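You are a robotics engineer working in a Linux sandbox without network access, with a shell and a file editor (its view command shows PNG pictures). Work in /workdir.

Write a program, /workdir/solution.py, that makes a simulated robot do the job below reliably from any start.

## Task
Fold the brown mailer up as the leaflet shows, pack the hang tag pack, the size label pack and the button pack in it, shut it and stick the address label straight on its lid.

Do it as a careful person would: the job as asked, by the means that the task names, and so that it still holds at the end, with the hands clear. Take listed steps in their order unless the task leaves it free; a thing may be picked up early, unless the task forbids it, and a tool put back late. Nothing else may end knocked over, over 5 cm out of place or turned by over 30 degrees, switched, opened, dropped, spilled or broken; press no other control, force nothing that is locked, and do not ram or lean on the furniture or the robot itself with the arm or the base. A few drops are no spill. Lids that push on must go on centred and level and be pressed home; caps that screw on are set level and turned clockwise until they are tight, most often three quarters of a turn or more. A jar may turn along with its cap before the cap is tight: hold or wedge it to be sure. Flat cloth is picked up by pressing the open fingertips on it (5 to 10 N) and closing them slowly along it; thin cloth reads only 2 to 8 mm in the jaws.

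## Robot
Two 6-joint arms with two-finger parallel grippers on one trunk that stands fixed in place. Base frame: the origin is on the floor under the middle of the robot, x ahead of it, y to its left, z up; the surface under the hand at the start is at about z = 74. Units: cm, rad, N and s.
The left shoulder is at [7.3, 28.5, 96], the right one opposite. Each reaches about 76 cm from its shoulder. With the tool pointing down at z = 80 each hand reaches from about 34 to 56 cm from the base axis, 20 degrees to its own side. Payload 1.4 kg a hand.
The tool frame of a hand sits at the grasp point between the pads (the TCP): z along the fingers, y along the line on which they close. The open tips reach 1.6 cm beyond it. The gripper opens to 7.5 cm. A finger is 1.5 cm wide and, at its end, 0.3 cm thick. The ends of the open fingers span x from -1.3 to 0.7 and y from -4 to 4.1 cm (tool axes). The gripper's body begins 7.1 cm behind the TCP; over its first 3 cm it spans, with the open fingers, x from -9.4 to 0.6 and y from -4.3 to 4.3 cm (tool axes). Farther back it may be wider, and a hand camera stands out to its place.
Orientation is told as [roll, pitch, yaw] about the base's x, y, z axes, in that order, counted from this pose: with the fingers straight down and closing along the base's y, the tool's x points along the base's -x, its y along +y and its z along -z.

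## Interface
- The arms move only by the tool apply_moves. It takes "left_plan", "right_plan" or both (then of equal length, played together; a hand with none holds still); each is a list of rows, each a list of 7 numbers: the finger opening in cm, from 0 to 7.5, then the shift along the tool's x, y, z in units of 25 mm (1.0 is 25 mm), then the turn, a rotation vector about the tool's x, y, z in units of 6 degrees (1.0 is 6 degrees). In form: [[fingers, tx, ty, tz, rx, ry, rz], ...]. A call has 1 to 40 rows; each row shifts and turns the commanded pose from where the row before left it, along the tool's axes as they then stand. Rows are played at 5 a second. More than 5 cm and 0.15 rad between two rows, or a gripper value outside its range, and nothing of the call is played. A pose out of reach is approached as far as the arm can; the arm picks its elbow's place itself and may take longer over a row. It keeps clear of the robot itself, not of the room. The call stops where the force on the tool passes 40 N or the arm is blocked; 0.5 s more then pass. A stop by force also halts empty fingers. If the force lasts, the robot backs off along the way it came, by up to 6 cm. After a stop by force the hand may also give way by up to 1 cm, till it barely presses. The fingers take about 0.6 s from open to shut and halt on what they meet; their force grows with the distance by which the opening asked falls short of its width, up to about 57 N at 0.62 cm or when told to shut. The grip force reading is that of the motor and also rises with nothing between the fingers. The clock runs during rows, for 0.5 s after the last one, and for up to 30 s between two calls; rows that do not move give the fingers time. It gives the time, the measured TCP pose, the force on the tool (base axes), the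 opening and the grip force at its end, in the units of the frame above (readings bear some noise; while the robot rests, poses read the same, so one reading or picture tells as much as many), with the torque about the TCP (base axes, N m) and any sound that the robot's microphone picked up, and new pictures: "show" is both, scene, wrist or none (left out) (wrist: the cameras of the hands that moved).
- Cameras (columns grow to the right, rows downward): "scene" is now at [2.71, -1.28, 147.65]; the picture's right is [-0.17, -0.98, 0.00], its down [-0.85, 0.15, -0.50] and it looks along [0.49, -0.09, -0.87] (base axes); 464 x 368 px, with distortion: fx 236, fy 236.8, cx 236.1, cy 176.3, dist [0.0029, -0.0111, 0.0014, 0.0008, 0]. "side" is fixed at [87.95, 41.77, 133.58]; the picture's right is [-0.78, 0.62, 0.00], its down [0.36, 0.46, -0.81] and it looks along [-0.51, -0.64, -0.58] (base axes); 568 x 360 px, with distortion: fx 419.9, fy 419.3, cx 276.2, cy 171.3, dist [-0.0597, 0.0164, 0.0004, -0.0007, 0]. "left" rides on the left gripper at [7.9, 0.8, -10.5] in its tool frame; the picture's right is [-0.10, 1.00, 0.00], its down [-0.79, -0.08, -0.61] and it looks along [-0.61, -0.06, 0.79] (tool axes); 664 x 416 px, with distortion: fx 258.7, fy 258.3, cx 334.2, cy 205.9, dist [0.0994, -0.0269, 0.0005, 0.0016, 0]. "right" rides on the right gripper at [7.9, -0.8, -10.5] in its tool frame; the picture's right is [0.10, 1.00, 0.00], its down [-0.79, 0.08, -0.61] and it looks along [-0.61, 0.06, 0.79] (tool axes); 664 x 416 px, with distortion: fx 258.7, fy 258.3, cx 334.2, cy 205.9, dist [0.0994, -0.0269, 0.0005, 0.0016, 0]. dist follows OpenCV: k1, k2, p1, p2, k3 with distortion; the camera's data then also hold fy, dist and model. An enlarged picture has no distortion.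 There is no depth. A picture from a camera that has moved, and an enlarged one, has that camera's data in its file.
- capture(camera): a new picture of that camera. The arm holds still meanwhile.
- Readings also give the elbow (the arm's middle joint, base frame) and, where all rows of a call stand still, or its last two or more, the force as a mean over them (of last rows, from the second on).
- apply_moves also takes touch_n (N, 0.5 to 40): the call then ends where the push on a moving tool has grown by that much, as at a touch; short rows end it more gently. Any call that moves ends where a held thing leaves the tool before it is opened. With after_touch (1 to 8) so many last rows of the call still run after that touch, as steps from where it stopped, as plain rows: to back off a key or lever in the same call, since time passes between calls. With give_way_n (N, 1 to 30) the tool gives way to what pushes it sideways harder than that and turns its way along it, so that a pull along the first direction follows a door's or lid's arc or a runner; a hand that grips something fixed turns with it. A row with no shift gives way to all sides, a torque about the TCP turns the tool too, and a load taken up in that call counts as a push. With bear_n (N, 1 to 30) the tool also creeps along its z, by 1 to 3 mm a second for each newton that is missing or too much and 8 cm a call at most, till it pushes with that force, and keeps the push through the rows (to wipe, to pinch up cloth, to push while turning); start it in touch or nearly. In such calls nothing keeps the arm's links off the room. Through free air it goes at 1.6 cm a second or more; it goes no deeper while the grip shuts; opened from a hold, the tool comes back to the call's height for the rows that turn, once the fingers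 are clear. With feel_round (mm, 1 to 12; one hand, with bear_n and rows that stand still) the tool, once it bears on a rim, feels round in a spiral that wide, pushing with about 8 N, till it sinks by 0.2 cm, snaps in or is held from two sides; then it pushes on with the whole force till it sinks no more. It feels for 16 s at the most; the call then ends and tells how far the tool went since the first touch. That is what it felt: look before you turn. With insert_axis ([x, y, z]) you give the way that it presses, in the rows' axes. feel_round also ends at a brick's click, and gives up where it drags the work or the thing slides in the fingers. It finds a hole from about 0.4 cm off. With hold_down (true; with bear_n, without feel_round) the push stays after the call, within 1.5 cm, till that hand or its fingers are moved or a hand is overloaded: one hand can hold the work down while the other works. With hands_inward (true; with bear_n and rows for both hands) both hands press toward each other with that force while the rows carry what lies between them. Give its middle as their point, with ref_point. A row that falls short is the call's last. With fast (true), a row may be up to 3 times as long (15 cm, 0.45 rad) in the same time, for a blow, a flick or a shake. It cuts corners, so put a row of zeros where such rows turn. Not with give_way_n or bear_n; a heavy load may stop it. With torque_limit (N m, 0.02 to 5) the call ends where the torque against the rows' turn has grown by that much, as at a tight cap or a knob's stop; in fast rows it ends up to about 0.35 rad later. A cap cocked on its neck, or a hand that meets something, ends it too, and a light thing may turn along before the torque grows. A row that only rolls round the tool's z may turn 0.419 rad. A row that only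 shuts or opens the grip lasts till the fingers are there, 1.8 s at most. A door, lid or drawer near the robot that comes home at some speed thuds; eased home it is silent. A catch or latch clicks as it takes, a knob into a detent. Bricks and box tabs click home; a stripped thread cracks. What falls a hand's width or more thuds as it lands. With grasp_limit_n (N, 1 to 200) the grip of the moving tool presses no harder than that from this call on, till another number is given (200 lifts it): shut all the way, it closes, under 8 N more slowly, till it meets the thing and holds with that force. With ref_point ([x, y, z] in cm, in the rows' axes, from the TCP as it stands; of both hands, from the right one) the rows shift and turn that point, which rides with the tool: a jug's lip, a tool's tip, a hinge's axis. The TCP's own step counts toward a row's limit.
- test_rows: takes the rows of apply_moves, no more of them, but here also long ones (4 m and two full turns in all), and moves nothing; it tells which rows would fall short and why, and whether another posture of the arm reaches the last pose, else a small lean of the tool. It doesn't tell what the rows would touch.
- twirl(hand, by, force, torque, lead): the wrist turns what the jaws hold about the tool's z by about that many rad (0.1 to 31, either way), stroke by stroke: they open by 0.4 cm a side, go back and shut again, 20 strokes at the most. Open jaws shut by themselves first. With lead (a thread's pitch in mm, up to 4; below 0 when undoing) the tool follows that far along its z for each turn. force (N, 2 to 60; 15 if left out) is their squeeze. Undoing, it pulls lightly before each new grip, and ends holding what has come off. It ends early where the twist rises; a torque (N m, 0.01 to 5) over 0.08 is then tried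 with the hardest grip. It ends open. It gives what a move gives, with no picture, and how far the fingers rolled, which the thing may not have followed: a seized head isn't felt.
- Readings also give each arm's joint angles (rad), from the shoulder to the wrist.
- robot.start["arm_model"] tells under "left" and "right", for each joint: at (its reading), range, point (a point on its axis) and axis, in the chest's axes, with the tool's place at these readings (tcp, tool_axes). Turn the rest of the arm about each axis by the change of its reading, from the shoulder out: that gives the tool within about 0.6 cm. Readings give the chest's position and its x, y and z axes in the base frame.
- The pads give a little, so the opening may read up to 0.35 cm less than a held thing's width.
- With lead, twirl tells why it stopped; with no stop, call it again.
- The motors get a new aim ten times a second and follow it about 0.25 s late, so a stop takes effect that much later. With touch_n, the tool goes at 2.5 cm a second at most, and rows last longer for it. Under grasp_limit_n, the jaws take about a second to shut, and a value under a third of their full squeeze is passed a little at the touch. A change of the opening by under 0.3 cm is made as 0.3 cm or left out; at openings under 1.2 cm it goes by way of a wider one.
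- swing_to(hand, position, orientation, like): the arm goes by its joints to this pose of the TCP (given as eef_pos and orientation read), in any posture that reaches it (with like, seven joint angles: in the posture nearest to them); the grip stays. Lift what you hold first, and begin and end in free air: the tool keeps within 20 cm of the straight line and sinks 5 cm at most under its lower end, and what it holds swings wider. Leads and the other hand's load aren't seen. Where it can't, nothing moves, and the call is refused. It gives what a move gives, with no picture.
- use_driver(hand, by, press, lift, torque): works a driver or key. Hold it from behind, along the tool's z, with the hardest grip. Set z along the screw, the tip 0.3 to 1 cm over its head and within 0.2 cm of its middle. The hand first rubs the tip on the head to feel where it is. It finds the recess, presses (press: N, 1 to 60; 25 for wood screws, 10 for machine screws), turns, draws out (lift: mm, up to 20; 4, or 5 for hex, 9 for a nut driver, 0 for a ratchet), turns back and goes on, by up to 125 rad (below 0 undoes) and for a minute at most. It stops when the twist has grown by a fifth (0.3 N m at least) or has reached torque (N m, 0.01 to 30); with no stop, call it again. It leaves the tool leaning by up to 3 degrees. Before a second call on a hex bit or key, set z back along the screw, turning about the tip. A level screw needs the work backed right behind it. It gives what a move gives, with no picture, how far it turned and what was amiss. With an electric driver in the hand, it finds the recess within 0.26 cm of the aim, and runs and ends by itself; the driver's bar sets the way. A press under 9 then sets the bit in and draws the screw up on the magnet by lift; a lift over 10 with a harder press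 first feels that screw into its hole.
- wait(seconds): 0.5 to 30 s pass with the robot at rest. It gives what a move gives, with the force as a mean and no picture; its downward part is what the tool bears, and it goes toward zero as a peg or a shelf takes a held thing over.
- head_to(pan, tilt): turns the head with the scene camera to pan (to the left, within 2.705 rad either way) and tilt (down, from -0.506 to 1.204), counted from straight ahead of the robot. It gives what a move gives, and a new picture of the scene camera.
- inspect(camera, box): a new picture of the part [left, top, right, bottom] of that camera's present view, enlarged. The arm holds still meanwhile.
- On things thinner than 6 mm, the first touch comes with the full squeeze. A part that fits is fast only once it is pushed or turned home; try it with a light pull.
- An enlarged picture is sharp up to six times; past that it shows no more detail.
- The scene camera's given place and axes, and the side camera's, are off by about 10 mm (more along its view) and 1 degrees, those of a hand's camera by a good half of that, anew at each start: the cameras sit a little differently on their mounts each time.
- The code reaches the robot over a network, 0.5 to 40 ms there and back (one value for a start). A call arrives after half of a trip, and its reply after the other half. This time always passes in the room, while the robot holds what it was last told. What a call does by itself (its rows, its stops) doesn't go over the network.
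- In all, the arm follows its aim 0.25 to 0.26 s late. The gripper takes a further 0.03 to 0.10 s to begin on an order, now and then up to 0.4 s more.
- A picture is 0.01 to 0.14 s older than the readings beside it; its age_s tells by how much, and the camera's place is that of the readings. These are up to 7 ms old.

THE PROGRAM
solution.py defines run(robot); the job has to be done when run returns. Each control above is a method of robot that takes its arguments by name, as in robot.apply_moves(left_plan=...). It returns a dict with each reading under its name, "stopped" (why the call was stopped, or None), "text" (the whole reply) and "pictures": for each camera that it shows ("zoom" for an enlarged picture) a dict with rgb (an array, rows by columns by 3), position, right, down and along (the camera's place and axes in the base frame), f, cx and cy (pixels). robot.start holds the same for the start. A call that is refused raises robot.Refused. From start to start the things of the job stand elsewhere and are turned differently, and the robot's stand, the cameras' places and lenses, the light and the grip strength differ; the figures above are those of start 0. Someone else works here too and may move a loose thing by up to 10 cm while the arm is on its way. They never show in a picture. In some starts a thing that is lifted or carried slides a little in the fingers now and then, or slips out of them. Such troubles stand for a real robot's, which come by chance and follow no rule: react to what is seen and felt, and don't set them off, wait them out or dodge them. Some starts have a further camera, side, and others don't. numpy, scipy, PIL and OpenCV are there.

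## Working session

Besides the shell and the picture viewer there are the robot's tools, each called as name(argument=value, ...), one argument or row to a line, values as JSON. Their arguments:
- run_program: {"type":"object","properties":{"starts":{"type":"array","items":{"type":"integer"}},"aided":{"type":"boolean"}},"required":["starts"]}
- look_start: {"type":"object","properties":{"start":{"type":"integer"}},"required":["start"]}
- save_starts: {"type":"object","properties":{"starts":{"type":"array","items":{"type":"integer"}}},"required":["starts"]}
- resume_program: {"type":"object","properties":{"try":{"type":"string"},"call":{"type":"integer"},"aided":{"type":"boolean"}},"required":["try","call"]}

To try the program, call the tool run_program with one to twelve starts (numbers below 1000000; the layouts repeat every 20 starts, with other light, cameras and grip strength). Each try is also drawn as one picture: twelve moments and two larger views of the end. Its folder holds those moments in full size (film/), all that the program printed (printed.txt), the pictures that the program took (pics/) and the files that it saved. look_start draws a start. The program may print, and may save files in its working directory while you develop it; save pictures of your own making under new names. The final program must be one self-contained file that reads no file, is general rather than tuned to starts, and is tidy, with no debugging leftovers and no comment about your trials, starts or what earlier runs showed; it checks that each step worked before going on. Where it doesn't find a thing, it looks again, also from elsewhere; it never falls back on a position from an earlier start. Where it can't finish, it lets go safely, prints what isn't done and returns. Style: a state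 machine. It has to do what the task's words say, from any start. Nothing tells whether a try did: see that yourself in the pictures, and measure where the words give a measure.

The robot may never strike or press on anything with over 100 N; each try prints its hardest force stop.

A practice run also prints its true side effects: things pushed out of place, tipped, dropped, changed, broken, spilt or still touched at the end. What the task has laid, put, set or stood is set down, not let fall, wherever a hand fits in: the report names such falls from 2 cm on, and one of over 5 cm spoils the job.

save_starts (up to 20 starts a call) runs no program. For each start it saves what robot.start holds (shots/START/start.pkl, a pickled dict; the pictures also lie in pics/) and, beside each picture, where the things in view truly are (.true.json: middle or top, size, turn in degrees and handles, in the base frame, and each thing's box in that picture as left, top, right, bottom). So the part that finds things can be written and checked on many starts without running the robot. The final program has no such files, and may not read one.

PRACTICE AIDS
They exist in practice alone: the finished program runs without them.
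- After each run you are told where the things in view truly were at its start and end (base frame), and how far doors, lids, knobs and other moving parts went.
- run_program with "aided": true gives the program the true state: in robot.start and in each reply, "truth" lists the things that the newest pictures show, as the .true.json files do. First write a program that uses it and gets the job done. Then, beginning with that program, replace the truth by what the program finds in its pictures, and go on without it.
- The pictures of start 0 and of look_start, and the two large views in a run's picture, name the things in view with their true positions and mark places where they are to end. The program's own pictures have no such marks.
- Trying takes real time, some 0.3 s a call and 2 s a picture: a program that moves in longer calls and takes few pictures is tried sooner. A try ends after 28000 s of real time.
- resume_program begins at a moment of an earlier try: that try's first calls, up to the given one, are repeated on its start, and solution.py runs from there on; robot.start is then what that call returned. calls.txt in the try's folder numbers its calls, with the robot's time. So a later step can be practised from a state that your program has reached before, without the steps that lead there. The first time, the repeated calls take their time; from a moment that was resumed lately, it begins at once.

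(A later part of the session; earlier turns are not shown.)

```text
truly, parts that move: brown mailer left outer wall turns from 90 (shut) to 0 (open) degrees: -0 at the start, -0.1 to 90.5 on the way, 89.6 at the end; brown mailer back wall turns from 90 (shut) to 0 (open) degrees: -0 at the start, -0.1 to 91.2 on the way, 91 at the end; brown mailer left back ear turns from 90 (shut) to 0 (open) degrees: 0 at the start, 0 to 163.3 on the way, 89.5 at the end; brown mailer left wall top turns from 90 (shut) to 0 (open) degrees: 0 at the start, -0.7 to 92.9 on the way, 90.3 at the end; brown mailer front wall turns from 90 (shut) to 0 (open) degrees: 0 at the start, 0 to 146.6 on the way, 89.4 at the end; brown mailer left front ear turns from 90 (shut) to 0 (open) degrees: -0 at the start, -27.7 to 90.4 on the way, 89.5 at the end; brown mailer right inner wall turns from 90 (shut) to 0 (open) degrees: 0 at the start, -0.4 to 122.3 on the way, 88.8 at the end; brown mailer right back ear turns from 90 (shut) to 0 (open) degrees: 0 at the start, 0 to 161.1 on the way, 89.5 at the end
While packing the packs: the size label pack is not where it was
The mailer is shut; the label lies 0.1 cm from its place, turned by 0 degrees.

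start 203: the program ran to its end; ended at 1081 s after 729 calls; force stops 0; side effects: none; picture: runs/136_start203/film.png
truly, at the start (base frame, cm): brown mailer middle [34.1, -11.2, 74.1], turned -82.0 degrees; hang tag pack middle [38.6, -40.7, 74.8], turned 157.0 degrees; brown mailer inside top [34.5, -11.2, 74.3], turned -82.0 degrees; size label pack middle [51.0, -29.2, 74.8], turned -43.0 degrees; button pack middle [22.4, -32.6, 74.8], turned -121.0 degrees; address label middle [43.8, 24.6, 81.5], turned -97.0 degrees; brown mailer left front ear middle [24.0, -1.5, 74.1], turned to -0.0 degrees (shut 90.0, open 0.0); brown mailer left outer wall middle [32.4, 0.7, 74.1], turned to -0.0 degrees (shut 90.0, open 0.0); brown mailer left wall top middle [32.0, 4.1, 74.1], turned to 0.0 degrees (shut 90.0, open 0.0); brown mailer right front ear middle [27.0, -23.3, 74.1], turned to -0.0 degrees (shut 90.0, open 0.0); brown mailer left inner wall middle [31.5, 7.5, 74.1], turned to 0.0 degrees (shut 90.0, open 0.0); brown mailer right wall top middle [36.2, -26.5, 74.1], turned to 0.0 degrees (shut 90.0, open 0.0); brown mailer right inner wall middle [36.6, -29.9, 74.1], turned to 0.0 degrees (shut 90.0, open 0.0); brown mailer right outer wall middle [35.7, -23.1, 74.1], turned to -0.0 degrees (shut 90.0, open 0.0); brown mailer front wall middle [25.4, -12.4, 74.1], turned to 0.0 degrees (shut 90.0, open 0.0); brown mailer left back ear middle [41.2, 0.9, 74.1], turned to 0.0 degrees (shut 90.0, open 0.0)
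truly, at the end (base frame, cm): brown mailer middle [42.1, -7.0, 74.1], turned -94.0 degrees; hang tag pack middle [42.0, -7.0, 75.1], turned -97.0 degrees; brown mailer inside top [42.5, -7.0, 74.3], turned -94.0 degrees; size label pack middle [42.3, -7.0, 76.8], turned 86.0 degrees; button pack middle [42.4, -6.9, 78.5], turned -93.0 degrees; address label middle [42.4, -9.2, 80.4], turned -94.0 degrees; brown mailer right wall top middle [41.4, -15.5, 80.5], turned to 89.1 degrees (shut 90.0, open 0.0); brown mailer right front ear middle [38.2, -15.3, 77.2], turned to 89.5 degrees (shut 90.0, open 0.0); brown mailer right lid wing middle [41.6, -14.6, 77.9], turned to 92.3 degrees (shut 90.0, open 0.0); brown mailer right outer wall middle [41.4, -15.8, 77.3], turned to 89.6 degrees (shut 90.0, open 0.0); brown mailer right inner wall middle [41.4, -15.1, 77.4], turned to 90.2 degrees (shut 90.0, open 0.0); brown mailer front wall middle [36.4, -6.6, 77.3], turned to 89.3 degrees (shut 90.0, open 0.0); brown mailer tuck flap middle [36.7, -6.6, 77.2], turned to 88.2 degrees (shut 90.0, open 0.0); brown mailer lid middle [42.1, -7.0, 80.2], turned to 91.3 degrees (shut 90.0, open 0.0); brown mailer right back ear middle [44.5, -15.7, 77.1], turned to 89.5 degrees (shut 90.0, open 0.0); brown mailer left wall top middle [42.7, 1.5, 80.5], turned to 89.7 degrees (shut 90.0, open 0.0)
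truly, parts that move: brown mailer left front ear turns from 90 (shut) to 0 (open) degrees: -0 at the start, -22.2 to 90 on the way, 89.5 at the end; brown mailer left outer wall turns from 90 (shut) to 0 (open) degrees: -0 at the start, -0.1 to 90.4 on the way, 89.6 at the end; brown mailer left wall top turns from 90 (shut) to 0 (open) degrees: 0 at the start, -0.8 to 93.1 on the way, 89.7 at the end; brown mailer right front ear turns from 90 (shut) to 0 (open) degrees: -0 at the start, -22.2 to 102.1 on the way, 89.5 at the end; brown mailer left inner wall turns from 90 (shut) to 0 (open) degrees: 0 at the start, -0.2 to 125.9 on the way, 89.6 at the end; brown mailer right wall top turns from 90 (shut) to 0 (open) degrees: 0 at the start, -0.5 to 92.9 on the way, 89.1 at the end; brown mailer right inner wall turns from 90 (shut) to 0 (open) degrees: 0 at the start, -0.5 to 123.2 on the way, 90.2 at the end; brown mailer right outer wall turns from 90 (shut) to 0 (open) degrees: -0 at the start, -0.1 to 90.4 on the way, 89.6 at the end
The mailer is shut; the label lies 0.1 cm from its place, turned by 0 degrees.

start 209: the program ran to its end; ended at 1160 s after 793 calls; force stops 0; side effects: none; picture: runs/136_start209/film.png
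truly, at the start (base frame, cm): brown mailer middle [39.2, 0.7, 74.1], turned -84.0 degrees; hang tag pack middle [48.7, -31.8, 74.8], turned 155.0 degrees; brown mailer inside top [39.6, 0.7, 74.3], turned -84.0 degrees; size label pack middle [55.3, -17.5, 74.8], turned -117.0 degrees; button pack middle [30.2, -20.9, 74.8], turned -93.0 degrees; address label middle [50.1, 25.4, 81.5], turned -56.0 degrees; brown mailer left front ear middle [29.4, 10.7, 74.1], turned to -0.0 degrees (shut 90.0, open 0.0); brown mailer front wall middle [30.4, -0.2, 74.1], turned to 0.0 degrees (shut 90.0, open 0.0); brown mailer left outer wall middle [37.9, 12.6, 74.1], turned to -0.0 degrees (shut 90.0, open 0.0); brown mailer left wall top middle [37.5, 16.1, 74.1], turned to 0.0 degrees (shut 90.0, open 0.0); brown mailer left inner wall middle [37.1, 19.5, 74.1], turned to 0.0 degrees (shut 90.0, open 0.0); brown mailer right inner wall middle [41.2, -18.1, 74.1], turned to 0.0 degrees (shut 90.0, open 0.0); brown mailer right front ear middle [31.7, -11.2, 74.1], turned to -0.0 degrees (shut 90.0, open 0.0); brown mailer right wall top middle [40.8, -14.7, 74.1], turned to 0.0 degrees (shut 90.0, open 0.0); brown mailer right outer wall middle [40.4, -11.2, 74.1], turned to -0.0 degrees (shut 90.0, open 0.0); brown mailer left back ear middle [46.6, 12.5, 74.1], turned to 0.0 degrees (shut 90.0, open 0.0)
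truly, at the end (base frame, cm): brown mailer middle [40.9, -4.5, 74.1], turned -94.0 degrees; hang tag pack middle [41.6, -4.4, 75.1], turned -95.0 degrees; brown mailer inside top [41.3, -4.5, 74.3], turned -94.0 degrees; size label pack middle [41.6, -4.5, 76.8], turned 85.0 degrees; button pack middle [41.7, -4.4, 78.5], turned 85.0 degrees; address label middle [40.9, -6.8, 80.4], turned -95.0 degrees; brown mailer right wall top middle [40.3, -13.0, 80.5], turned to 87.8 degrees (shut 90.0, open 0.0); brown mailer right front ear middle [37.1, -12.7, 77.2], turned to 89.5 degrees (shut 90.0, open 0.0); brown mailer left wall top middle [41.6, 4.0, 80.5], turned to 89.5 degrees (shut 90.0, open 0.0); brown mailer right outer wall middle [40.3, -13.3, 77.3], turned to 89.6 degrees (shut 90.0, open 0.0); brown mailer right lid wing middle [40.5, -12.0, 77.9], turned to 94.5 degrees (shut 90.0, open 0.0); brown mailer right inner wall middle [40.3, -12.6, 77.4], turned to 91.6 degrees (shut 90.0, open 0.0); brown mailer left front ear middle [38.4, 4.3, 77.2], turned to 89.5 degrees (shut 90.0, open 0.0); brown mailer right back ear middle [43.4, -13.2, 77.1], turned to 89.5 degrees (shut 90.0, open 0.0); brown mailer left outer wall middle [41.6, 4.4, 77.3], turned to 89.6 degrees (shut 90.0, open 0.0); brown mailer left lid wing middle [41.6, 3.0, 77.9], turned to 93.9 degrees (shut 90.0, open 0.0)
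truly, parts that move: brown mailer left front ear turns from 90 (shut) to 0 (open) degrees: -0 at the start, -23.4 to 91.2 on the way, 89.5 at the end; brown mailer front wall turns from 90 (shut) to 0 (open) degrees: 0 at the start, 0 to 145.2 on the way, 89.3 at the end; brown mailer left outer wall turns from 90 (shut) to 0 (open) degrees: -0 at the start, -0.1 to 90.6 on the way, 89.6 at the end; brown mailer left wall top turns from 90 (shut) to 0 (open) degrees: 0 at the start, -0.4 to 93.1 on the way, 89.5 at the end; brown mailer left inner wall turns from 90 (shut) to 0 (open) degrees: 0 at the start, -0.2 to 126.5 on the way, 89.7 at the end; brown mailer right inner wall turns from 90 (shut) to 0 (open) degrees: 0 at the start, -0.1 to 124.4 on the way, 91.6 at the end; brown mailer right front ear turns from 90 (shut) to 0 (open) degrees: -0 at the start, -23.4 to 101.5 on the way, 89.5 at the end; brown mailer right wall top turns from 90 (shut) to 0 (open) degrees: 0 at the start, -0.7 to 92.7 on the way, 87.8 at the end
While folding the back ears: stopped in row 14 (right hand): the arm was blocked (hand on something outside); the commanded pose is now the measured one
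The mailer is shut; the label lies 0.2 cm from its place, turned by 0 degrees.

start 210: the program ran to its end; ended at 1187 s after 810 calls; force stops 0; side effects: none; picture: runs/136_start210/film.png
truly, at the start (base frame, cm): brown mailer middle [38.8, 2.1, 74.1], turned -89.0 degrees; hang tag pack middle [52.0, -21.9, 74.8], turned 55.0 degrees; brown mailer inside top [39.2, 2.1, 74.3], turned -89.0 degrees; size label pack middle [52.2, -33.2, 74.8], turned 134.0 degrees; button pack middle [34.8, -28.5, 74.8], turned -106.0 degrees; address label middle [56.8, 24.7, 81.5], turned -63.0 degrees; brown mailer right inner wall middle [39.3, -16.8, 74.1], turned to 0.0 degrees (shut 90.0, open 0.0); brown mailer right wall top middle [39.2, -13.4, 74.1], turned to 0.0 degrees (shut 90.0, open 0.0); brown mailer front wall middle [30.0, 1.9, 74.1], turned to -0.0 degrees (shut 90.0, open 0.0); brown mailer left front ear middle [29.8, 12.9, 74.1], turned to -0.0 degrees (shut 90.0, open 0.0); brown mailer right front ear middle [30.4, -9.1, 74.1], turned to -0.0 degrees (shut 90.0, open 0.0); brown mailer right outer wall middle [39.1, -9.9, 74.1], turned to -0.0 degrees (shut 90.0, open 0.0); brown mailer left outer wall middle [38.5, 14.1, 74.1], turned to -0.0 degrees (shut 90.0, open 0.0); brown mailer left wall top middle [38.4, 17.6, 74.1], turned to 0.0 degrees (shut 90.0, open 0.0); brown mailer right back ear middle [47.7, -8.7, 74.1], turned to 0.0 degrees (shut 90.0, open 0.0); brown mailer left inner wall middle [38.3, 21.0, 74.1], turned to 0.0 degrees (shut 90.0, open 0.0)
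truly, at the end (base frame, cm): brown mailer middle [42.7, -4.8, 74.1], turned -93.0 degrees; hang tag pack middle [43.4, -4.9, 75.1], turned 87.0 degrees; brown mailer inside top [43.1, -4.8, 74.3], turned -93.0 degrees; size label pack middle [43.5, -4.7, 76.8], turned -94.0 degrees; button pack middle [43.4, -4.7, 78.5], turned 86.0 degrees; address label middle [42.7, -7.2, 80.4], turned -93.0 degrees; brown mailer right wall top middle [42.2, -13.3, 80.5], turned to 90.1 degrees (shut 90.0, open 0.0); brown mailer right front ear middle [39.0, -13.1, 77.2], turned to 89.5 degrees (shut 90.0, open 0.0); brown mailer left wall top middle [43.2, 3.7, 80.4], turned to 91.8 degrees (shut 90.0, open 0.0); brown mailer right outer wall middle [42.2, -13.6, 77.3], turned to 89.6 degrees (shut 90.0, open 0.0); brown mailer left front ear middle [40.0, 3.9, 77.2], turned to 89.5 degrees (shut 90.0, open 0.0); brown mailer right lid wing middle [42.3, -12.3, 77.9], turned to 93.9 degrees (shut 90.0, open 0.0); brown mailer right inner wall middle [42.2, -12.9, 77.4], turned to 89.3 degrees (shut 90.0, open 0.0); brown mailer left outer wall middle [43.2, 4.1, 77.3], turned to 89.6 degrees (shut 90.0, open 0.0); brown mailer left lid wing middle [43.2, 2.8, 77.9], turned to 93.8 degrees (shut 90.0, open 0.0); brown mailer left inner wall middle [43.2, 3.4, 77.3], turned to 87.5 degrees (shut 90.0, open 0.0)
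truly, parts that move: brown mailer right inner wall turns from 90 (shut) to 0 (open) degrees: 0 at the start, -0.1 to 123.2 on the way, 89.3 at the end; brown mailer right wall top turns from 90 (shut) to 0 (open) degrees: 0 at the start, -0.6 to 94.7 on the way, 90.1 at the end; brown mailer front wall turns from 90 (shut) to 0 (open) degrees: -0 at the start, -0 to 145 on the way, 89.4 at the end; brown mailer left front ear turns from 90 (shut) to 0 (open) degrees: -0 at the start, -22.9 to 90.1 on the way, 89.5 at the end; brown mailer right front ear turns from 90 (shut) to 0 (open) degrees: -0 at the start, -22.9 to 101.5 on the way, 89.5 at the end; brown mailer right outer wall turns from 90 (shut) to 0 (open) degrees: -0 at the start, -0.1 to 91.6 on the way, 89.6 at the end; brown mailer left outer wall turns from 90 (shut) to 0 (open) degrees: -0 at the start, -0.1 to 90.4 on the way, 89.6 at the end; brown mailer left wall top turns from 90 (shut) to 0 (open) degrees: 0 at the start, -0.7 to 93 on the way, 91.8 at the end
The mailer is shut; the label lies 0.3 cm from its place, turned by 0 degrees.

start 211: the program ran to its end; ended at 1344 s after 904 calls; force stops 0; side effects: none; picture: runs/136_start211/film.png
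truly, at the start (base frame, cm): brown mailer middle [51.0, -2.3, 74.1], turned 30.0 degrees; hang tag pack middle [46.2, -30.6, 74.8], turned -24.0 degrees; brown mailer inside top [50.8, -2.0, 74.3], turned 30.0 degrees; size label pack middle [64.8, -24.6, 74.8], turned -66.0 degrees; button pack middle [31.5, -25.2, 74.8], turned 102.0 degrees; address label middle [58.3, 26.5, 81.5], turned -90.0 degrees; brown mailer left lid wing middle [33.5, 7.7, 74.1], turned to 0.0 degrees (shut 90.0, open 0.0); brown mailer left back ear middle [37.1, -0.4, 74.1], turned to 0.0 degrees (shut 90.0, open 0.0); brown mailer left inner wall middle [34.7, -11.9, 74.1], turned to 0.0 degrees (shut 90.0, open 0.0); brown mailer left wall top middle [37.6, -10.1, 74.1], turned to 0.0 degrees (shut 90.0, open 0.0); brown mailer lid middle [42.2, 12.7, 74.1], turned to -0.0 degrees (shut 90.0, open 0.0); brown mailer tuck flap middle [38.0, 19.9, 74.1], turned to -0.0 degrees (shut 90.0, open 0.0); brown mailer left front ear middle [45.9, -15.3, 74.1], turned to -0.0 degrees (shut 90.0, open 0.0); brown mailer left outer wall middle [40.6, -8.4, 74.1], turned to -0.0 degrees (shut 90.0, open 0.0); brown mailer back wall middle [46.5, 5.3, 74.1], turned to -0.0 degrees (shut 90.0, open 0.0); brown mailer right lid wing middle [50.8, 17.9, 74.1], turned to 0.0 degrees (shut 90.0, open 0.0)
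truly, at the end (base frame, cm): brown mailer middle [41.7, -3.6, 74.1], turned -95.0 degrees; hang tag pack middle [42.2, -3.3, 75.1], turned 85.0 degrees; brown mailer inside top [42.1, -3.7, 74.3], turned -95.0 degrees; size label pack middle [42.4, -3.6, 76.8], turned 85.0 degrees; address label middle [41.5, -6.1, 80.4], turned -95.0 degrees; brown mailer right wall top middle [40.9, -12.1, 80.5], turned to 90.2 degrees (shut 90.0, open 0.0); brown mailer left wall top middle [42.4, 4.9, 80.4], turned to 91.5 degrees (shut 90.0, open 0.0); brown mailer right front ear middle [37.8, -11.8, 77.2], turned to 89.5 degrees (shut 90.0, open 0.0); brown mailer left front ear middle [39.3, 5.1, 77.2], turned to 89.5 degrees (shut 90.0, open 0.0); brown mailer right outer wall middle [40.9, -12.5, 77.3], turned to 89.6 degrees (shut 90.0, open 0.0); brown mailer right lid wing middle [41.1, -11.2, 77.9], turned to 92.5 degrees (shut 90.0, open 0.0); brown mailer right inner wall middle [41.0, -11.7, 77.4], turned to 89.1 degrees (shut 90.0, open 0.0); brown mailer left outer wall middle [42.5, 5.2, 77.3], turned to 89.6 degrees (shut 90.0, open 0.0); brown mailer left lid wing middle [42.5, 3.9, 77.9], turned to 94.0 degrees (shut 90.0, open 0.0); brown mailer left inner wall middle [42.4, 4.5, 77.3], turned to 87.8 degrees (shut 90.0, open 0.0); brown mailer right back ear middle [44.0, -12.4, 77.1], turned to 89.5 degrees (shut 90.0, open 0.0)
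truly, parts that move: brown mailer left lid wing turns from 90 (shut) to 0 (open) degrees: 0 at the start, -0.7 to 172 on the way, 94 at the end; brown mailer left back ear turns from 90 (shut) to 0 (open) degrees: 0 at the start, 0 to 163.9 on the way, 89.5 at the end; brown mailer left inner wall turns from 90 (shut) to 0 (open) degrees: 0 at the start, -0.5 to 126.2 on the way, 87.8 at the end; brown mailer left wall top turns from 90 (shut) to 0 (open) degrees: 0 at the start, -0.5 to 91.9 on the way, 91.5 at the end; brown mailer lid turns from 90 (shut) to 0 (open) degrees: -0 at the start, -1.5 to 91.4 on the way, 91.3 at the end; brown mailer tuck flap turns from 90 (shut) to 0 (open) degrees: -0 at the start, -1.2 to 125.2 on the way, 88.3 at the end; brown mailer left front ear turns from 90 (shut) to 0 (open) degrees: -0 at the start, -23.8 to 95.9 on the way, 89.5 at the end; brown mailer left outer wall turns from 90 (shut) to 0 (open) degrees: -0 at the start, -0.1 to 91.4 on the way, 89.6 at the end
The mailer is shut; the label lies 0.4 cm from its place, turned by 0 degrees.

start 213: the program ran to its end; ended at 468 s after 313 calls; force stops 0; side effects: none; picture: runs/136_start213/film.png
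truly, at the start (base frame, cm): brown mailer middle [26.7, 4.0, 74.1], turned -95.0 degrees; hang tag pack middle [29.6, -31.1, 74.8], turned 45.0 degrees; brown mailer inside top [27.1, 4.0, 74.3], turned -95.0 degrees; size label pack middle [52.3, -17.0, 74.8], turned 117.0 degrees; button pack middle [38.4, -19.0, 74.8], turned 73.0 degrees; address label middle [50.3, 24.2, 81.5], turned -60.0 degrees; brown mailer back wall middle [35.5, 3.2, 74.1], turned to -0.0 degrees (shut 90.0, open 0.0); brown mailer left back ear middle [36.3, 14.1, 74.1], turned to 0.0 degrees (shut 90.0, open 0.0); brown mailer left outer wall middle [27.8, 15.9, 74.1], turned to -0.0 degrees (shut 90.0, open 0.0); brown mailer left wall top middle [28.1, 19.4, 74.1], turned to 0.0 degrees (shut 90.0, open 0.0); brown mailer lid middle [44.1, 2.4, 74.1], turned to -0.0 degrees (shut 90.0, open 0.0); brown mailer left lid wing middle [45.0, 12.4, 74.1], turned to 0.0 degrees (shut 90.0, open 0.0); brown mailer front wall middle [18.0, 4.8, 74.1], turned to 0.0 degrees (shut 90.0, open 0.0); brown mailer left inner wall middle [28.4, 22.8, 74.1], turned to 0.0 degrees (shut 90.0, open 0.0); brown mailer left front ear middle [19.1, 15.7, 74.1], turned to -0.0 degrees (shut 90.0, open 0.0); brown mailer right back ear middle [34.3, -7.8, 74.1], turned to 0.0 degrees (shut 90.0, open 0.0)
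truly, at the end (base frame, cm): brown mailer middle [26.7, 4.0, 74.1], turned -95.0 degrees; hang tag pack middle [51.3, -33.9, 74.8], turned 1.0 degrees; brown mailer inside top [27.1, 4.0, 74.3], turned -95.0 degrees; size label pack middle [52.3, -17.0, 74.8], turned 117.0 degrees; button pack middle [38.4, -19.0, 74.8], turned 73.0 degrees; address label middle [50.3, 24.2, 81.5], turned -60.0 degrees; brown mailer left outer wall middle [27.8, 15.9, 74.1], turned to -0.0 degrees (shut 90.0, open 0.0); brown mailer left wall top middle [28.1, 19.4, 74.1], turned to 0.0 degrees (shut 90.0, open 0.0); brown mailer left inner wall middle [28.4, 22.8, 74.1], turned to 0.0 degrees (shut 90.0, open 0.0); brown mailer left back ear middle [36.3, 14.1, 74.1], turned to 0.0 degrees (shut 90.0, open 0.0); brown mailer left front ear middle [19.1, 15.7, 74.1], turned to -0.0 degrees (shut 90.0, open 0.0); brown mailer right inner wall middle [24.9, -14.8, 74.1], turned to 0.0 degrees (shut 90.0, open 0.0); brown mailer right wall top middle [25.2, -11.4, 74.1], turned to 0.0 degrees (shut 90.0, open 0.0); brown mailer back wall middle [35.5, 3.2, 74.1], turned to -0.0 degrees (shut 90.0, open 0.0); brown mailer left lid wing middle [45.0, 12.4, 74.1], turned to 0.0 degrees (shut 90.0, open 0.0); brown mailer front wall middle [18.0, 4.8, 74.1], turned to 0.0 degrees (shut 90.0, open 0.0)
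truly, parts that move: brown mailer back wall turns from 90 (shut) to 0 (open) degrees: -0 at the start, -0 to -0 on the way, -0 at the end; brown mailer left back ear turns from 90 (shut) to 0 (open) degrees: 0 at the start, 0 to 0 on the way, 0 at the end; brown mailer left outer wall turns from 90 (shut) to 0 (open) degrees: -0 at the start, -0 to -0 on the way, -0 at the end; brown mailer left wall top turns from 90 (shut) to 0 (open) degrees: 0 at the start, 0 to 0 on the way, 0 at the end; brown mailer lid turns from 90 (shut) to 0 (open) degrees: -0 at the start, -0 to -0 on the way, -0 at the end; brown mailer left lid wing turns from 90 (shut) to 0 (open) degrees: 0 at the start, 0 to 0 on the way, 0 at the end; brown mailer front wall turns from 90 (shut) to 0 (open) degrees: 0 at the start, 0 to 0 on the way, 0 at the end; brown mailer left inner wall turns from 90 (shut) to 0 (open) degrees: 0 at the start, 0 to 0 on the way, 0 at the end
While putting the blank in its place: there is no free place for the size label pack
While putting the blank in its place: there is no free place for the size label pack
While putting the blank in its place: there is no free place for the size label pack
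While putting the blank in its place: there is no free place for the size label pack
While putting the blank in its place: there is no free place for the size label pack
While putting the blank in its place: there is no free place for the size label pack
While putting the blank in its place: there is no free place for the size label pack
While putting the blank in its place: there is no free place for the size label pack
While putting the blank in its place: there is no free place for the size label pack
While putting the blank in its place: there is no free place for the size label pack
While putting the blank in its place: there is no free place for the size label pack
Gave up moving packs out of the way. Not done: putting the blank in its place; creasing the inner walls; folding the back ears; raising the front wall; folding the front ears; creasing the outer walls; locking the side walls; packing the packs; folding the lid's wings; shutting the lid; sticking the label on; pressing the label down

start 214: the program ran to its end; ended at 1154 s after 780 calls; force stops 1, the hardest at 40 N; side effects: none; picture: runs/136_start214/film.png
truly, at the start (base frame, cm): brown mailer middle [41.5, -3.3, 74.1], turned -79.0 degrees; hang tag pack middle [57.6, -28.7, 74.8], turned -165.0 degrees; brown mailer inside top [41.9, -3.2, 74.3], turned -79.0 degrees; size label pack middle [74.4, -24.7, 74.8], turned 171.0 degrees; button pack middle [37.8, -33.5, 74.8], turned 111.0 degrees; address label middle [54.2, 25.5, 81.5], turned -53.0 degrees; brown mailer left front ear middle [30.9, 5.8, 74.1], turned to -0.0 degrees (shut 90.0, open 0.0); brown mailer front wall middle [33.0, -5.0, 74.1], turned to 0.0 degrees (shut 90.0, open 0.0); brown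 mailer left outer wall middle [39.2, 8.4, 74.1], turned to -0.0 degrees (shut 90.0, open 0.0); brown mailer right front ear middle [35.2, -15.8, 74.1], turned to -0.0 degrees (shut 90.0, open 0.0); brown mailer left wall top middle [38.5, 11.9, 74.1], turned to 0.0 degrees (shut 90.0, open 0.0); brown mailer left inner wall middle [37.8, 15.2, 74.1], turned to 0.0 degrees (shut 90.0, open 0.0); brown mailer right wall top middle [44.6, -18.5, 74.1], turned to 0.0 degrees (shut 90.0, open 0.0); brown mailer right inner wall middle [45.3, -21.9, 74.1], turned to 0.0 degrees (shut 90.0, open 0.0); brown mailer right outer wall middle [43.9, -15.1, 74.1], turned to -0.0 degrees (shut 90.0, open 0.0); brown mailer left back ear middle [47.9, 9.2, 74.1], turned to 0.0 degrees (shut 90.0, open 0.0)
truly, at the end (base frame, cm): brown mailer middle [42.2, -5.2, 74.1], turned -94.0 degrees; hang tag pack middle [42.7, -5.2, 75.1], turned -94.0 degrees; brown mailer inside top [42.6, -5.2, 74.3], turned -94.0 degrees; size label pack middle [42.9, -5.3, 76.8], turned -93.0 degrees; address label middle [42.4, -7.6, 80.4], turned -94.0 degrees; brown mailer right wall top middle [41.6, -13.7, 80.5], turned to 88.8 degrees (shut 90.0, open 0.0); brown mailer right front ear middle [38.4, -13.5, 77.2], turned to 89.5 degrees (shut 90.0, open 0.0); brown mailer left wall top middle [42.7, 3.3, 80.4], turned to 91.8 degrees (shut 90.0, open 0.0); brown mailer right outer wall middle [41.6, -14.0, 77.3], turned to 89.6 degrees (shut 90.0, open 0.0); brown mailer left front ear middle [39.6, 3.5, 77.2], turned to 89.5 degrees (shut 90.0, open 0.0); brown mailer right lid wing middle [41.8, -12.7, 77.9], turned to 95.0 degrees (shut 90.0, open 0.0); brown mailer right inner wall middle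 [41.6, -13.3, 77.4], turned to 90.5 degrees (shut 90.0, open 0.0); brown mailer left outer wall middle [42.8, 3.6, 77.3], turned to 89.6 degrees (shut 90.0, open 0.0); brown mailer left lid wing middle [42.8, 2.3, 77.9], turned to 94.3 degrees (shut 90.0, open 0.0); brown mailer left inner wall middle [42.7, 2.9, 77.3], turned to 87.6 degrees (shut 90.0, open 0.0); brown mailer right back ear middle [44.7, -13.9, 77.1], turned to 89.5 degrees (shut 90.0, open 0.0)
truly, parts that move: brown mailer left front ear turns from 90 (shut) to 0 (open) degrees: -0 at the start, -23.4 to 94 on the way, 89.5 at the end; brown mailer front wall turns from 90 (shut) to 0 (open) degrees: 0 at the start, 0 to 145.2 on the way, 89.3 at the end; brown mailer left outer wall turns from 90 (shut) to 0 (open) degrees: -0 at the start, -0.1 to 91.2 on the way, 89.6 at the end; brown mailer right front ear turns from 90 (shut) to 0 (open) degrees: -0 at the start, -23.4 to 101.7 on the way, 89.5 at the end; brown mailer left wall top turns from 90 (shut) to 0 (open) degrees: 0 at the start, -1 to 92.9 on the way, 91.8 at the end; brown mailer left inner wall turns from 90 (shut) to 0 (open) degrees: 0 at the start, -0.1 to 126.5 on the way, 87.6 at the end; brown mailer right wall top turns from 90 (shut) to 0 (open) degrees: 0 at the start, -0.7 to 94.4 on the way, 88.8 at the end; brown mailer right inner wall turns from 90 (shut) to 0 (open) degrees: 0 at the start, -0.3 to 123.1 on the way, 90.5 at the end
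While raising the front wall: stopped in row 3 (right hand): the force on the tool passed its limit at 40 N (the readings are from after the stop); the commanded pose is now the measured one
The mailer is shut; the label lies 0.2 cm from its place, turned by 0 degrees.

start 216: the program ran to its end; ended at 1268 s after 873 calls; force stops 2, the hardest at 41 N; side effects: none; picture: runs/136_start216/film.png
truly, at the start (base frame, cm): brown mailer middle [38.9, 0.1, 74.1], turned -74.0 degrees; hang tag pack middle [60.8, -13.8, 74.8], turned -13.0 degrees; brown mailer inside top [39.3, 0.2, 74.3], turned -74.0 degrees; size label pack middle [53.7, -36.6, 74.8], turned -85.0 degrees; button pack middle [36.2, -25.5, 74.8], turned -64.0 degrees; address label middle [54.8, 28.9, 81.5], turned -74.0 degrees; brown mailer left outer wall middle [35.5, 11.6, 74.1], turned to -0.0 degrees (shut 90.0, open 0.0); brown mailer left front ear middle [27.5, 8.2, 74.1], turned to -0.0 degrees (shut 90.0, open 0.0); brown mailer left wall top middle [34.5, 15.0, 74.1], turned to 0.0 degrees (shut 90.0, open 0.0); brown mailer left inner wall middle [33.6, 18.2, 74.1], turned to 0.0 degrees (shut 90.0, open 0.0); brown mailer front wall middle [30.5, -2.4, 74.1], turned to 0.0 degrees (shut 90.0, open 0.0); brown mailer left back ear middle [44.1, 13.1, 74.1], turned to 0.0 degrees (shut 90.0, open 0.0); brown mailer back wall middle [47.4, 2.6, 74.1], turned to -0.0 degrees (shut 90.0, open 0.0); brown mailer right front ear middle [33.7, -12.9, 74.1], turned to -0.0 degrees (shut 90.0, open 0.0); brown mailer right inner wall middle [44.3, -18.0, 74.1], turned to 0.0 degrees (shut 90.0, open 0.0); brown mailer right wall top middle [43.3, -14.7,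 74.1], turned to 0.0 degrees (shut 90.0, open 0.0)
truly, at the end (base frame, cm): brown mailer middle [43.1, -3.7, 74.1], turned -98.0 degrees; hang tag pack middle [43.5, -3.9, 75.1], turned 82.0 degrees; brown mailer inside top [43.5, -3.8, 74.3], turned -98.0 degrees; size label pack middle [43.7, -3.6, 76.8], turned 82.0 degrees; button pack middle [43.5, -3.6, 78.5], turned 81.0 degrees; address label middle [43.3, -6.3, 80.4], turned -98.0 degrees; brown mailer right wall top middle [41.9, -12.2, 80.5], turned to 88.8 degrees (shut 90.0, open 0.0); brown mailer left wall top middle [44.2, 4.7, 80.4], turned to 91.6 degrees (shut 90.0, open 0.0); brown mailer right front ear middle [38.7, -11.7, 77.2], turned to 89.5 degrees (shut 90.0, open 0.0); brown mailer left front ear middle [41.1, 5.1, 77.2], turned to 89.5 degrees (shut 90.0, open 0.0); brown mailer right outer wall middle [41.8, -12.5, 77.3], turned to 89.6 degrees (shut 90.0, open 0.0); brown mailer right lid wing middle [42.1, -11.2, 77.9], turned to 93.8 degrees (shut 90.0, open 0.0); brown mailer right inner wall middle [41.9, -11.8, 77.4], turned to 90.5 degrees (shut 90.0, open 0.0); brown mailer left outer wall middle [44.3, 5.1, 77.3], turned to 89.6 degrees (shut 90.0, open 0.0); brown mailer left lid wing middle [44.2, 3.7, 77.9], turned to 94.9 degrees (shut 90.0, open 0.0); brown mailer left inner wall middle [44.2, 4.3, 77.3], turned to 87.8 degrees (shut 90.0, open 0.0)
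truly, parts that move: brown mailer left outer wall turns from 90 (shut) to 0 (open) degrees: -0 at the start, -0.1 to 91.2 on the way, 89.6 at the end; brown mailer left front ear turns from 90 (shut) to 0 (open) degrees: -0 at the start, -25.8 to 94 on the way, 89.5 at the end; brown mailer left wall top turns from 90 (shut) to 0 (open) degrees: 0 at the start, -0.6 to 93.2 on the way, 91.6 at the end; brown mailer left inner wall turns from 90 (shut) to 0 (open) degrees: 0 at the start, -0.3 to 127.5 on the way, 87.8 at the end; brown mailer front wall turns from 90 (shut) to 0 (open) degrees: 0 at the start, 0 to 146 on the way, 89.3 at the end; brown mailer left back ear turns from 90 (shut) to 0 (open) degrees: 0 at the start, 0 to 163.6 on the way, 89.5 at the end; brown mailer back wall turns from 90 (shut) to 0 (open) degrees: -0 at the start, -0.1 to 91.2 on the way, 91.1 at the end; brown mailer right front ear turns from 90 (shut) to 0 (open) degrees: -0 at the start, -25.8 to 101.8 on the way, 89.5 at the end
While putting the blank in its place: the hang tag pack is not in the fingers
While putting the blank in its place: the button pack is not in the fingers
While raising the front wall: stopped in row 2 (right hand): the force on the tool passed its limit at 40 N (the readings are from after the stop); the commanded pose is now the measured one
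The mailer is shut; the label lies 0.4 cm from its place, turned by 0 degrees.

start 217: the program ran to its end; ended at 1279 s after 860 calls; force stops 0; side effects: none; picture: runs/136_start217/film.png
truly, at the start (base frame, cm): brown mailer middle [25.3, 1.1, 74.1], turned -89.0 degrees; hang tag pack middle [59.2, -18.5, 74.8], turned -172.0 degrees; brown mailer inside top [25.7, 1.1, 74.3], turned -89.0 degrees; size label pack middle [46.0, -37.0, 74.8], turned 10.0 degrees; button pack middle [42.9, -21.6, 74.8], turned 34.0 degrees; address label middle [49.9, 25.8, 81.5], turned -75.0 degrees; brown mailer left back ear middle [33.8, 12.3, 74.1], turned to 0.0 degrees (shut 90.0, open 0.0); brown mailer left outer wall middle [25.1, 13.1, 74.1], turned to -0.0 degrees (shut 90.0, open 0.0); brown mailer right back ear middle [34.3, -9.7, 74.1], turned to 0.0 degrees (shut 90.0, open 0.0); brown mailer back wall middle [34.2, 1.3, 74.1], turned to -0.0 degrees (shut 90.0, open 0.0); brown mailer right inner wall middle [25.8, -17.8, 74.1], turned to 0.0 degrees (shut 90.0, open 0.0); brown mailer left wall top middle [25.0, 16.6, 74.1], turned to 0.0 degrees (shut 90.0, open 0.0); brown mailer left lid wing middle [42.6, 11.5, 74.1], turned to 0.0 degrees (shut 90.0, open 0.0); brown mailer right wall top middle [25.7, -14.4, 74.1], turned to 0.0 degrees (shut 90.0, open 0.0); brown mailer right outer wall middle [25.6, -10.9, 74.1], turned to -0.0 degrees (shut 90.0, open 0.0); brown mailer left inner wall middle [24.9, 20.0, 74.1], turned to 0.0 degrees (shut 90.0, open 0.0)
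truly, at the end (base frame, cm): brown mailer middle [43.3, -3.9, 74.1], turned -93.0 degrees; hang tag pack middle [43.9, -3.9, 75.1], turned -93.0 degrees; brown mailer inside top [43.7, -3.9, 74.3], turned -93.0 degrees; size label pack middle [44.2, -3.9, 76.8], turned 87.0 degrees; button pack middle [44.0, -3.6, 78.5], turned 88.0 degrees; address label middle [43.7, -6.4, 80.4], turned -93.0 degrees; brown mailer right wall top middle [42.9, -12.4, 80.5], turned to 90.1 degrees (shut 90.0, open 0.0); brown mailer right front ear middle [39.8, -12.3, 77.2], turned to 89.5 degrees (shut 90.0, open 0.0); brown mailer left wall top middle [43.7, 4.6, 80.4], turned to 91.2 degrees (shut 90.0, open 0.0); brown mailer left front ear middle [40.5, 4.7, 77.2], turned to 89.5 degrees (shut 90.0, open 0.0); brown mailer right outer wall middle [42.9, -12.7, 77.3], turned to 89.6 degrees (shut 90.0, open 0.0); brown mailer right lid wing middle [43.1, -11.5, 77.9], turned to 93.3 degrees (shut 90.0, open 0.0); brown mailer right inner wall middle [43.0, -12.0, 77.4], turned to 89.2 degrees (shut 90.0, open 0.0); brown mailer left outer wall middle [43.7, 4.9, 77.3], turned to 89.6 degrees (shut 90.0, open 0.0); brown mailer left lid wing middle [43.8, 3.7, 77.9], turned to 93.2 degrees (shut 90.0, open 0.0); brown mailer left inner wall middle [43.7, 4.2, 77.3], turned to 88.2 degrees (shut 90.0, open 0.0)
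truly, parts that move: brown mailer left back ear turns from 90 (shut) to 0 (open) degrees: 0 at the start, 0 to 163.5 on the way, 89.5 at the end; brown mailer left outer wall turns from 90 (shut) to 0 (open) degrees: -0 at the start, -0.1 to 90.4 on the way, 89.6 at the end; brown mailer right back ear turns from 90 (shut) to 0 (open) degrees: 0 at the start, 0 to 161.4 on the way, 89.5 at the end; brown mailer back wall turns from 90 (shut) to 0 (open) degrees: -0 at the start, -0.1 to 91.2 on the way, 91 at the end; brown mailer right inner wall turns from 90 (shut) to 0 (open) degrees: 0 at the start, -0.3 to 123.3 on the way, 89.2 at the end; brown mailer left wall top turns from 90 (shut) to 0 (open) degrees: 0 at the start, -0.6 to 92.6 on the way, 91.2 at the end; brown mailer left lid wing turns from 90 (shut) to 0 (open) degrees: 0 at the start, -0.9 to 172 on the way, 93.2 at the end; brown mailer right wall top turns from 90 (shut) to 0 (open) degrees: 0 at the start, -0.6 to 93.3 on the way, 90.1 at the end
The mailer is shut; the label lies 0.3 cm from its place, turned by 0 degrees.

start 218: the program ran to its end; ended at 1241 s after 829 calls; force stops 0; side effects: none; picture: runs/136_start218/film.png
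truly, at the start (base frame, cm): brown mailer middle [33.7, 3.9, 74.1], turned -97.0 degrees; hang tag pack middle [46.3, -34.6, 74.8], turned 18.0 degrees; brown mailer inside top [34.1, 3.8, 74.3], turned -97.0 degrees; size label pack middle [53.3, -19.7, 74.8], turned -31.0 degrees; button pack middle [35.5, -38.2, 74.8], turned -109.0 degrees; address label middle [50.9, 26.5, 81.5], turned -91.0 degrees; brown mailer front wall middle [25.0, 4.9, 74.1], turned to 0.0 degrees (shut 90.0, open 0.0); brown mailer right inner wall middle [31.3, -14.9, 74.1], turned to 0.0 degrees (shut 90.0, open 0.0); brown mailer right wall top middle [31.7, -11.5, 74.1], turned to 0.0 degrees (shut 90.0, open 0.0); brown mailer left front ear middle [26.4, 15.8, 74.1], turned to -0.0 degrees (shut 90.0, open 0.0); brown mailer right front ear middle [23.7, -6.0, 74.1], turned to -0.0 degrees (shut 90.0, open 0.0); brown mailer right outer wall middle [32.2, -8.0, 74.1], turned to -0.0 degrees (shut 90.0, open 0.0); brown mailer right back ear middle [40.9, -8.1, 74.1], turned to 0.0 degrees (shut 90.0, open 0.0); brown mailer left outer wall middle [35.1, 15.8, 74.1], turned to -0.0 degrees (shut 90.0, open 0.0); brown mailer back wall middle [42.4, 2.8, 74.1], turned to -0.0 degrees (shut 90.0, open 0.0); brown mailer left wall top middle [35.6, 19.2, 74.1], turned to 0.0 degrees (shut 90.0, open 0.0)
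truly, at the end (base frame, cm): brown mailer middle [41.5, -5.3, 74.1], turned -93.0 degrees; brown mailer inside top [41.9, -5.4, 74.3], turned -93.0 degrees; size label pack middle [41.9, -5.2, 76.8], turned 87.0 degrees; button pack middle [41.7, -5.3, 78.5], turned 85.0 degrees; address label middle [41.4, -7.5, 80.4], turned -93.0 degrees; brown mailer right wall top middle [41.1, -13.8, 80.4], turned to 91.6 degrees (shut 90.0, open 0.0); brown mailer left wall top middle [42.0, 3.2, 80.4], turned to 93.0 degrees (shut 90.0, open 0.0); brown mailer right front ear middle [37.9, -13.7, 77.2], turned to 89.5 degrees (shut 90.0, open 0.0); brown mailer left front ear middle [38.8, 3.3, 77.2], turned to 89.5 degrees (shut 90.0, open 0.0); brown mailer right outer wall middle [41.1, -14.2, 77.3], turned to 89.6 degrees (shut 90.0, open 0.0); brown mailer right lid wing middle [41.3, -13.0, 77.9], turned to 90.4 degrees (shut 90.0, open 0.0); brown mailer right inner wall middle [41.1, -13.5, 77.3], turned to 87.7 degrees (shut 90.0, open 0.0); brown mailer left outer wall middle [42.0, 3.5, 77.3], turned to 89.6 degrees (shut 90.0, open 0.0); brown mailer left lid wing middle [42.0, 2.3, 77.9], turned to 91.6 degrees (shut 90.0, open 0.0); brown mailer left inner wall middle [42.0, 2.8, 77.3], turned to 86.3 degrees (shut 90.0, open 0.0); brown mailer right back ear middle [44.2, -14.0, 77.1], turned to 89.5 degrees (shut 90.0, open 0.0)
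truly, parts that move: brown mailer front wall turns from 90 (shut) to 0 (open) degrees: 0 at the start, 0 to 144.5 on the way, 89.4 at the end; brown mailer right inner wall turns from 90 (shut) to 0 (open) degrees: 0 at the start, -0.1 to 122.5 on the way, 87.7 at the end; brown mailer right wall top turns from 90 (shut) to 0 (open) degrees: 0 at the start, -0.6 to 93.6 on the way, 91.6 at the end; brown mailer left front ear turns from 90 (shut) to 0 (open) degrees: -0 at the start, -21.7 to 90.8 on the way, 89.5 at the end; brown mailer right front ear turns from 90 (shut) to 0 (open) degrees: -0 at the start, -21.7 to 102 on the way, 89.5 at the end; brown mailer right outer wall turns from 90 (shut) to 0 (open) degrees: -0 at the start, -0.1 to 90.4 on the way, 89.6 at the end; brown mailer right back ear turns from 90 (shut) to 0 (open) degrees: 0 at the start, 0 to 163 on the way, 89.5 at the end; brown mailer left outer wall turns from 90 (shut) to 0 (open) degrees: -0 at the start, -0.1 to 90.5 on the way, 89.6 at the end
The mailer is shut; the label lies 0.4 cm from its place, turned by 0 degrees.
```

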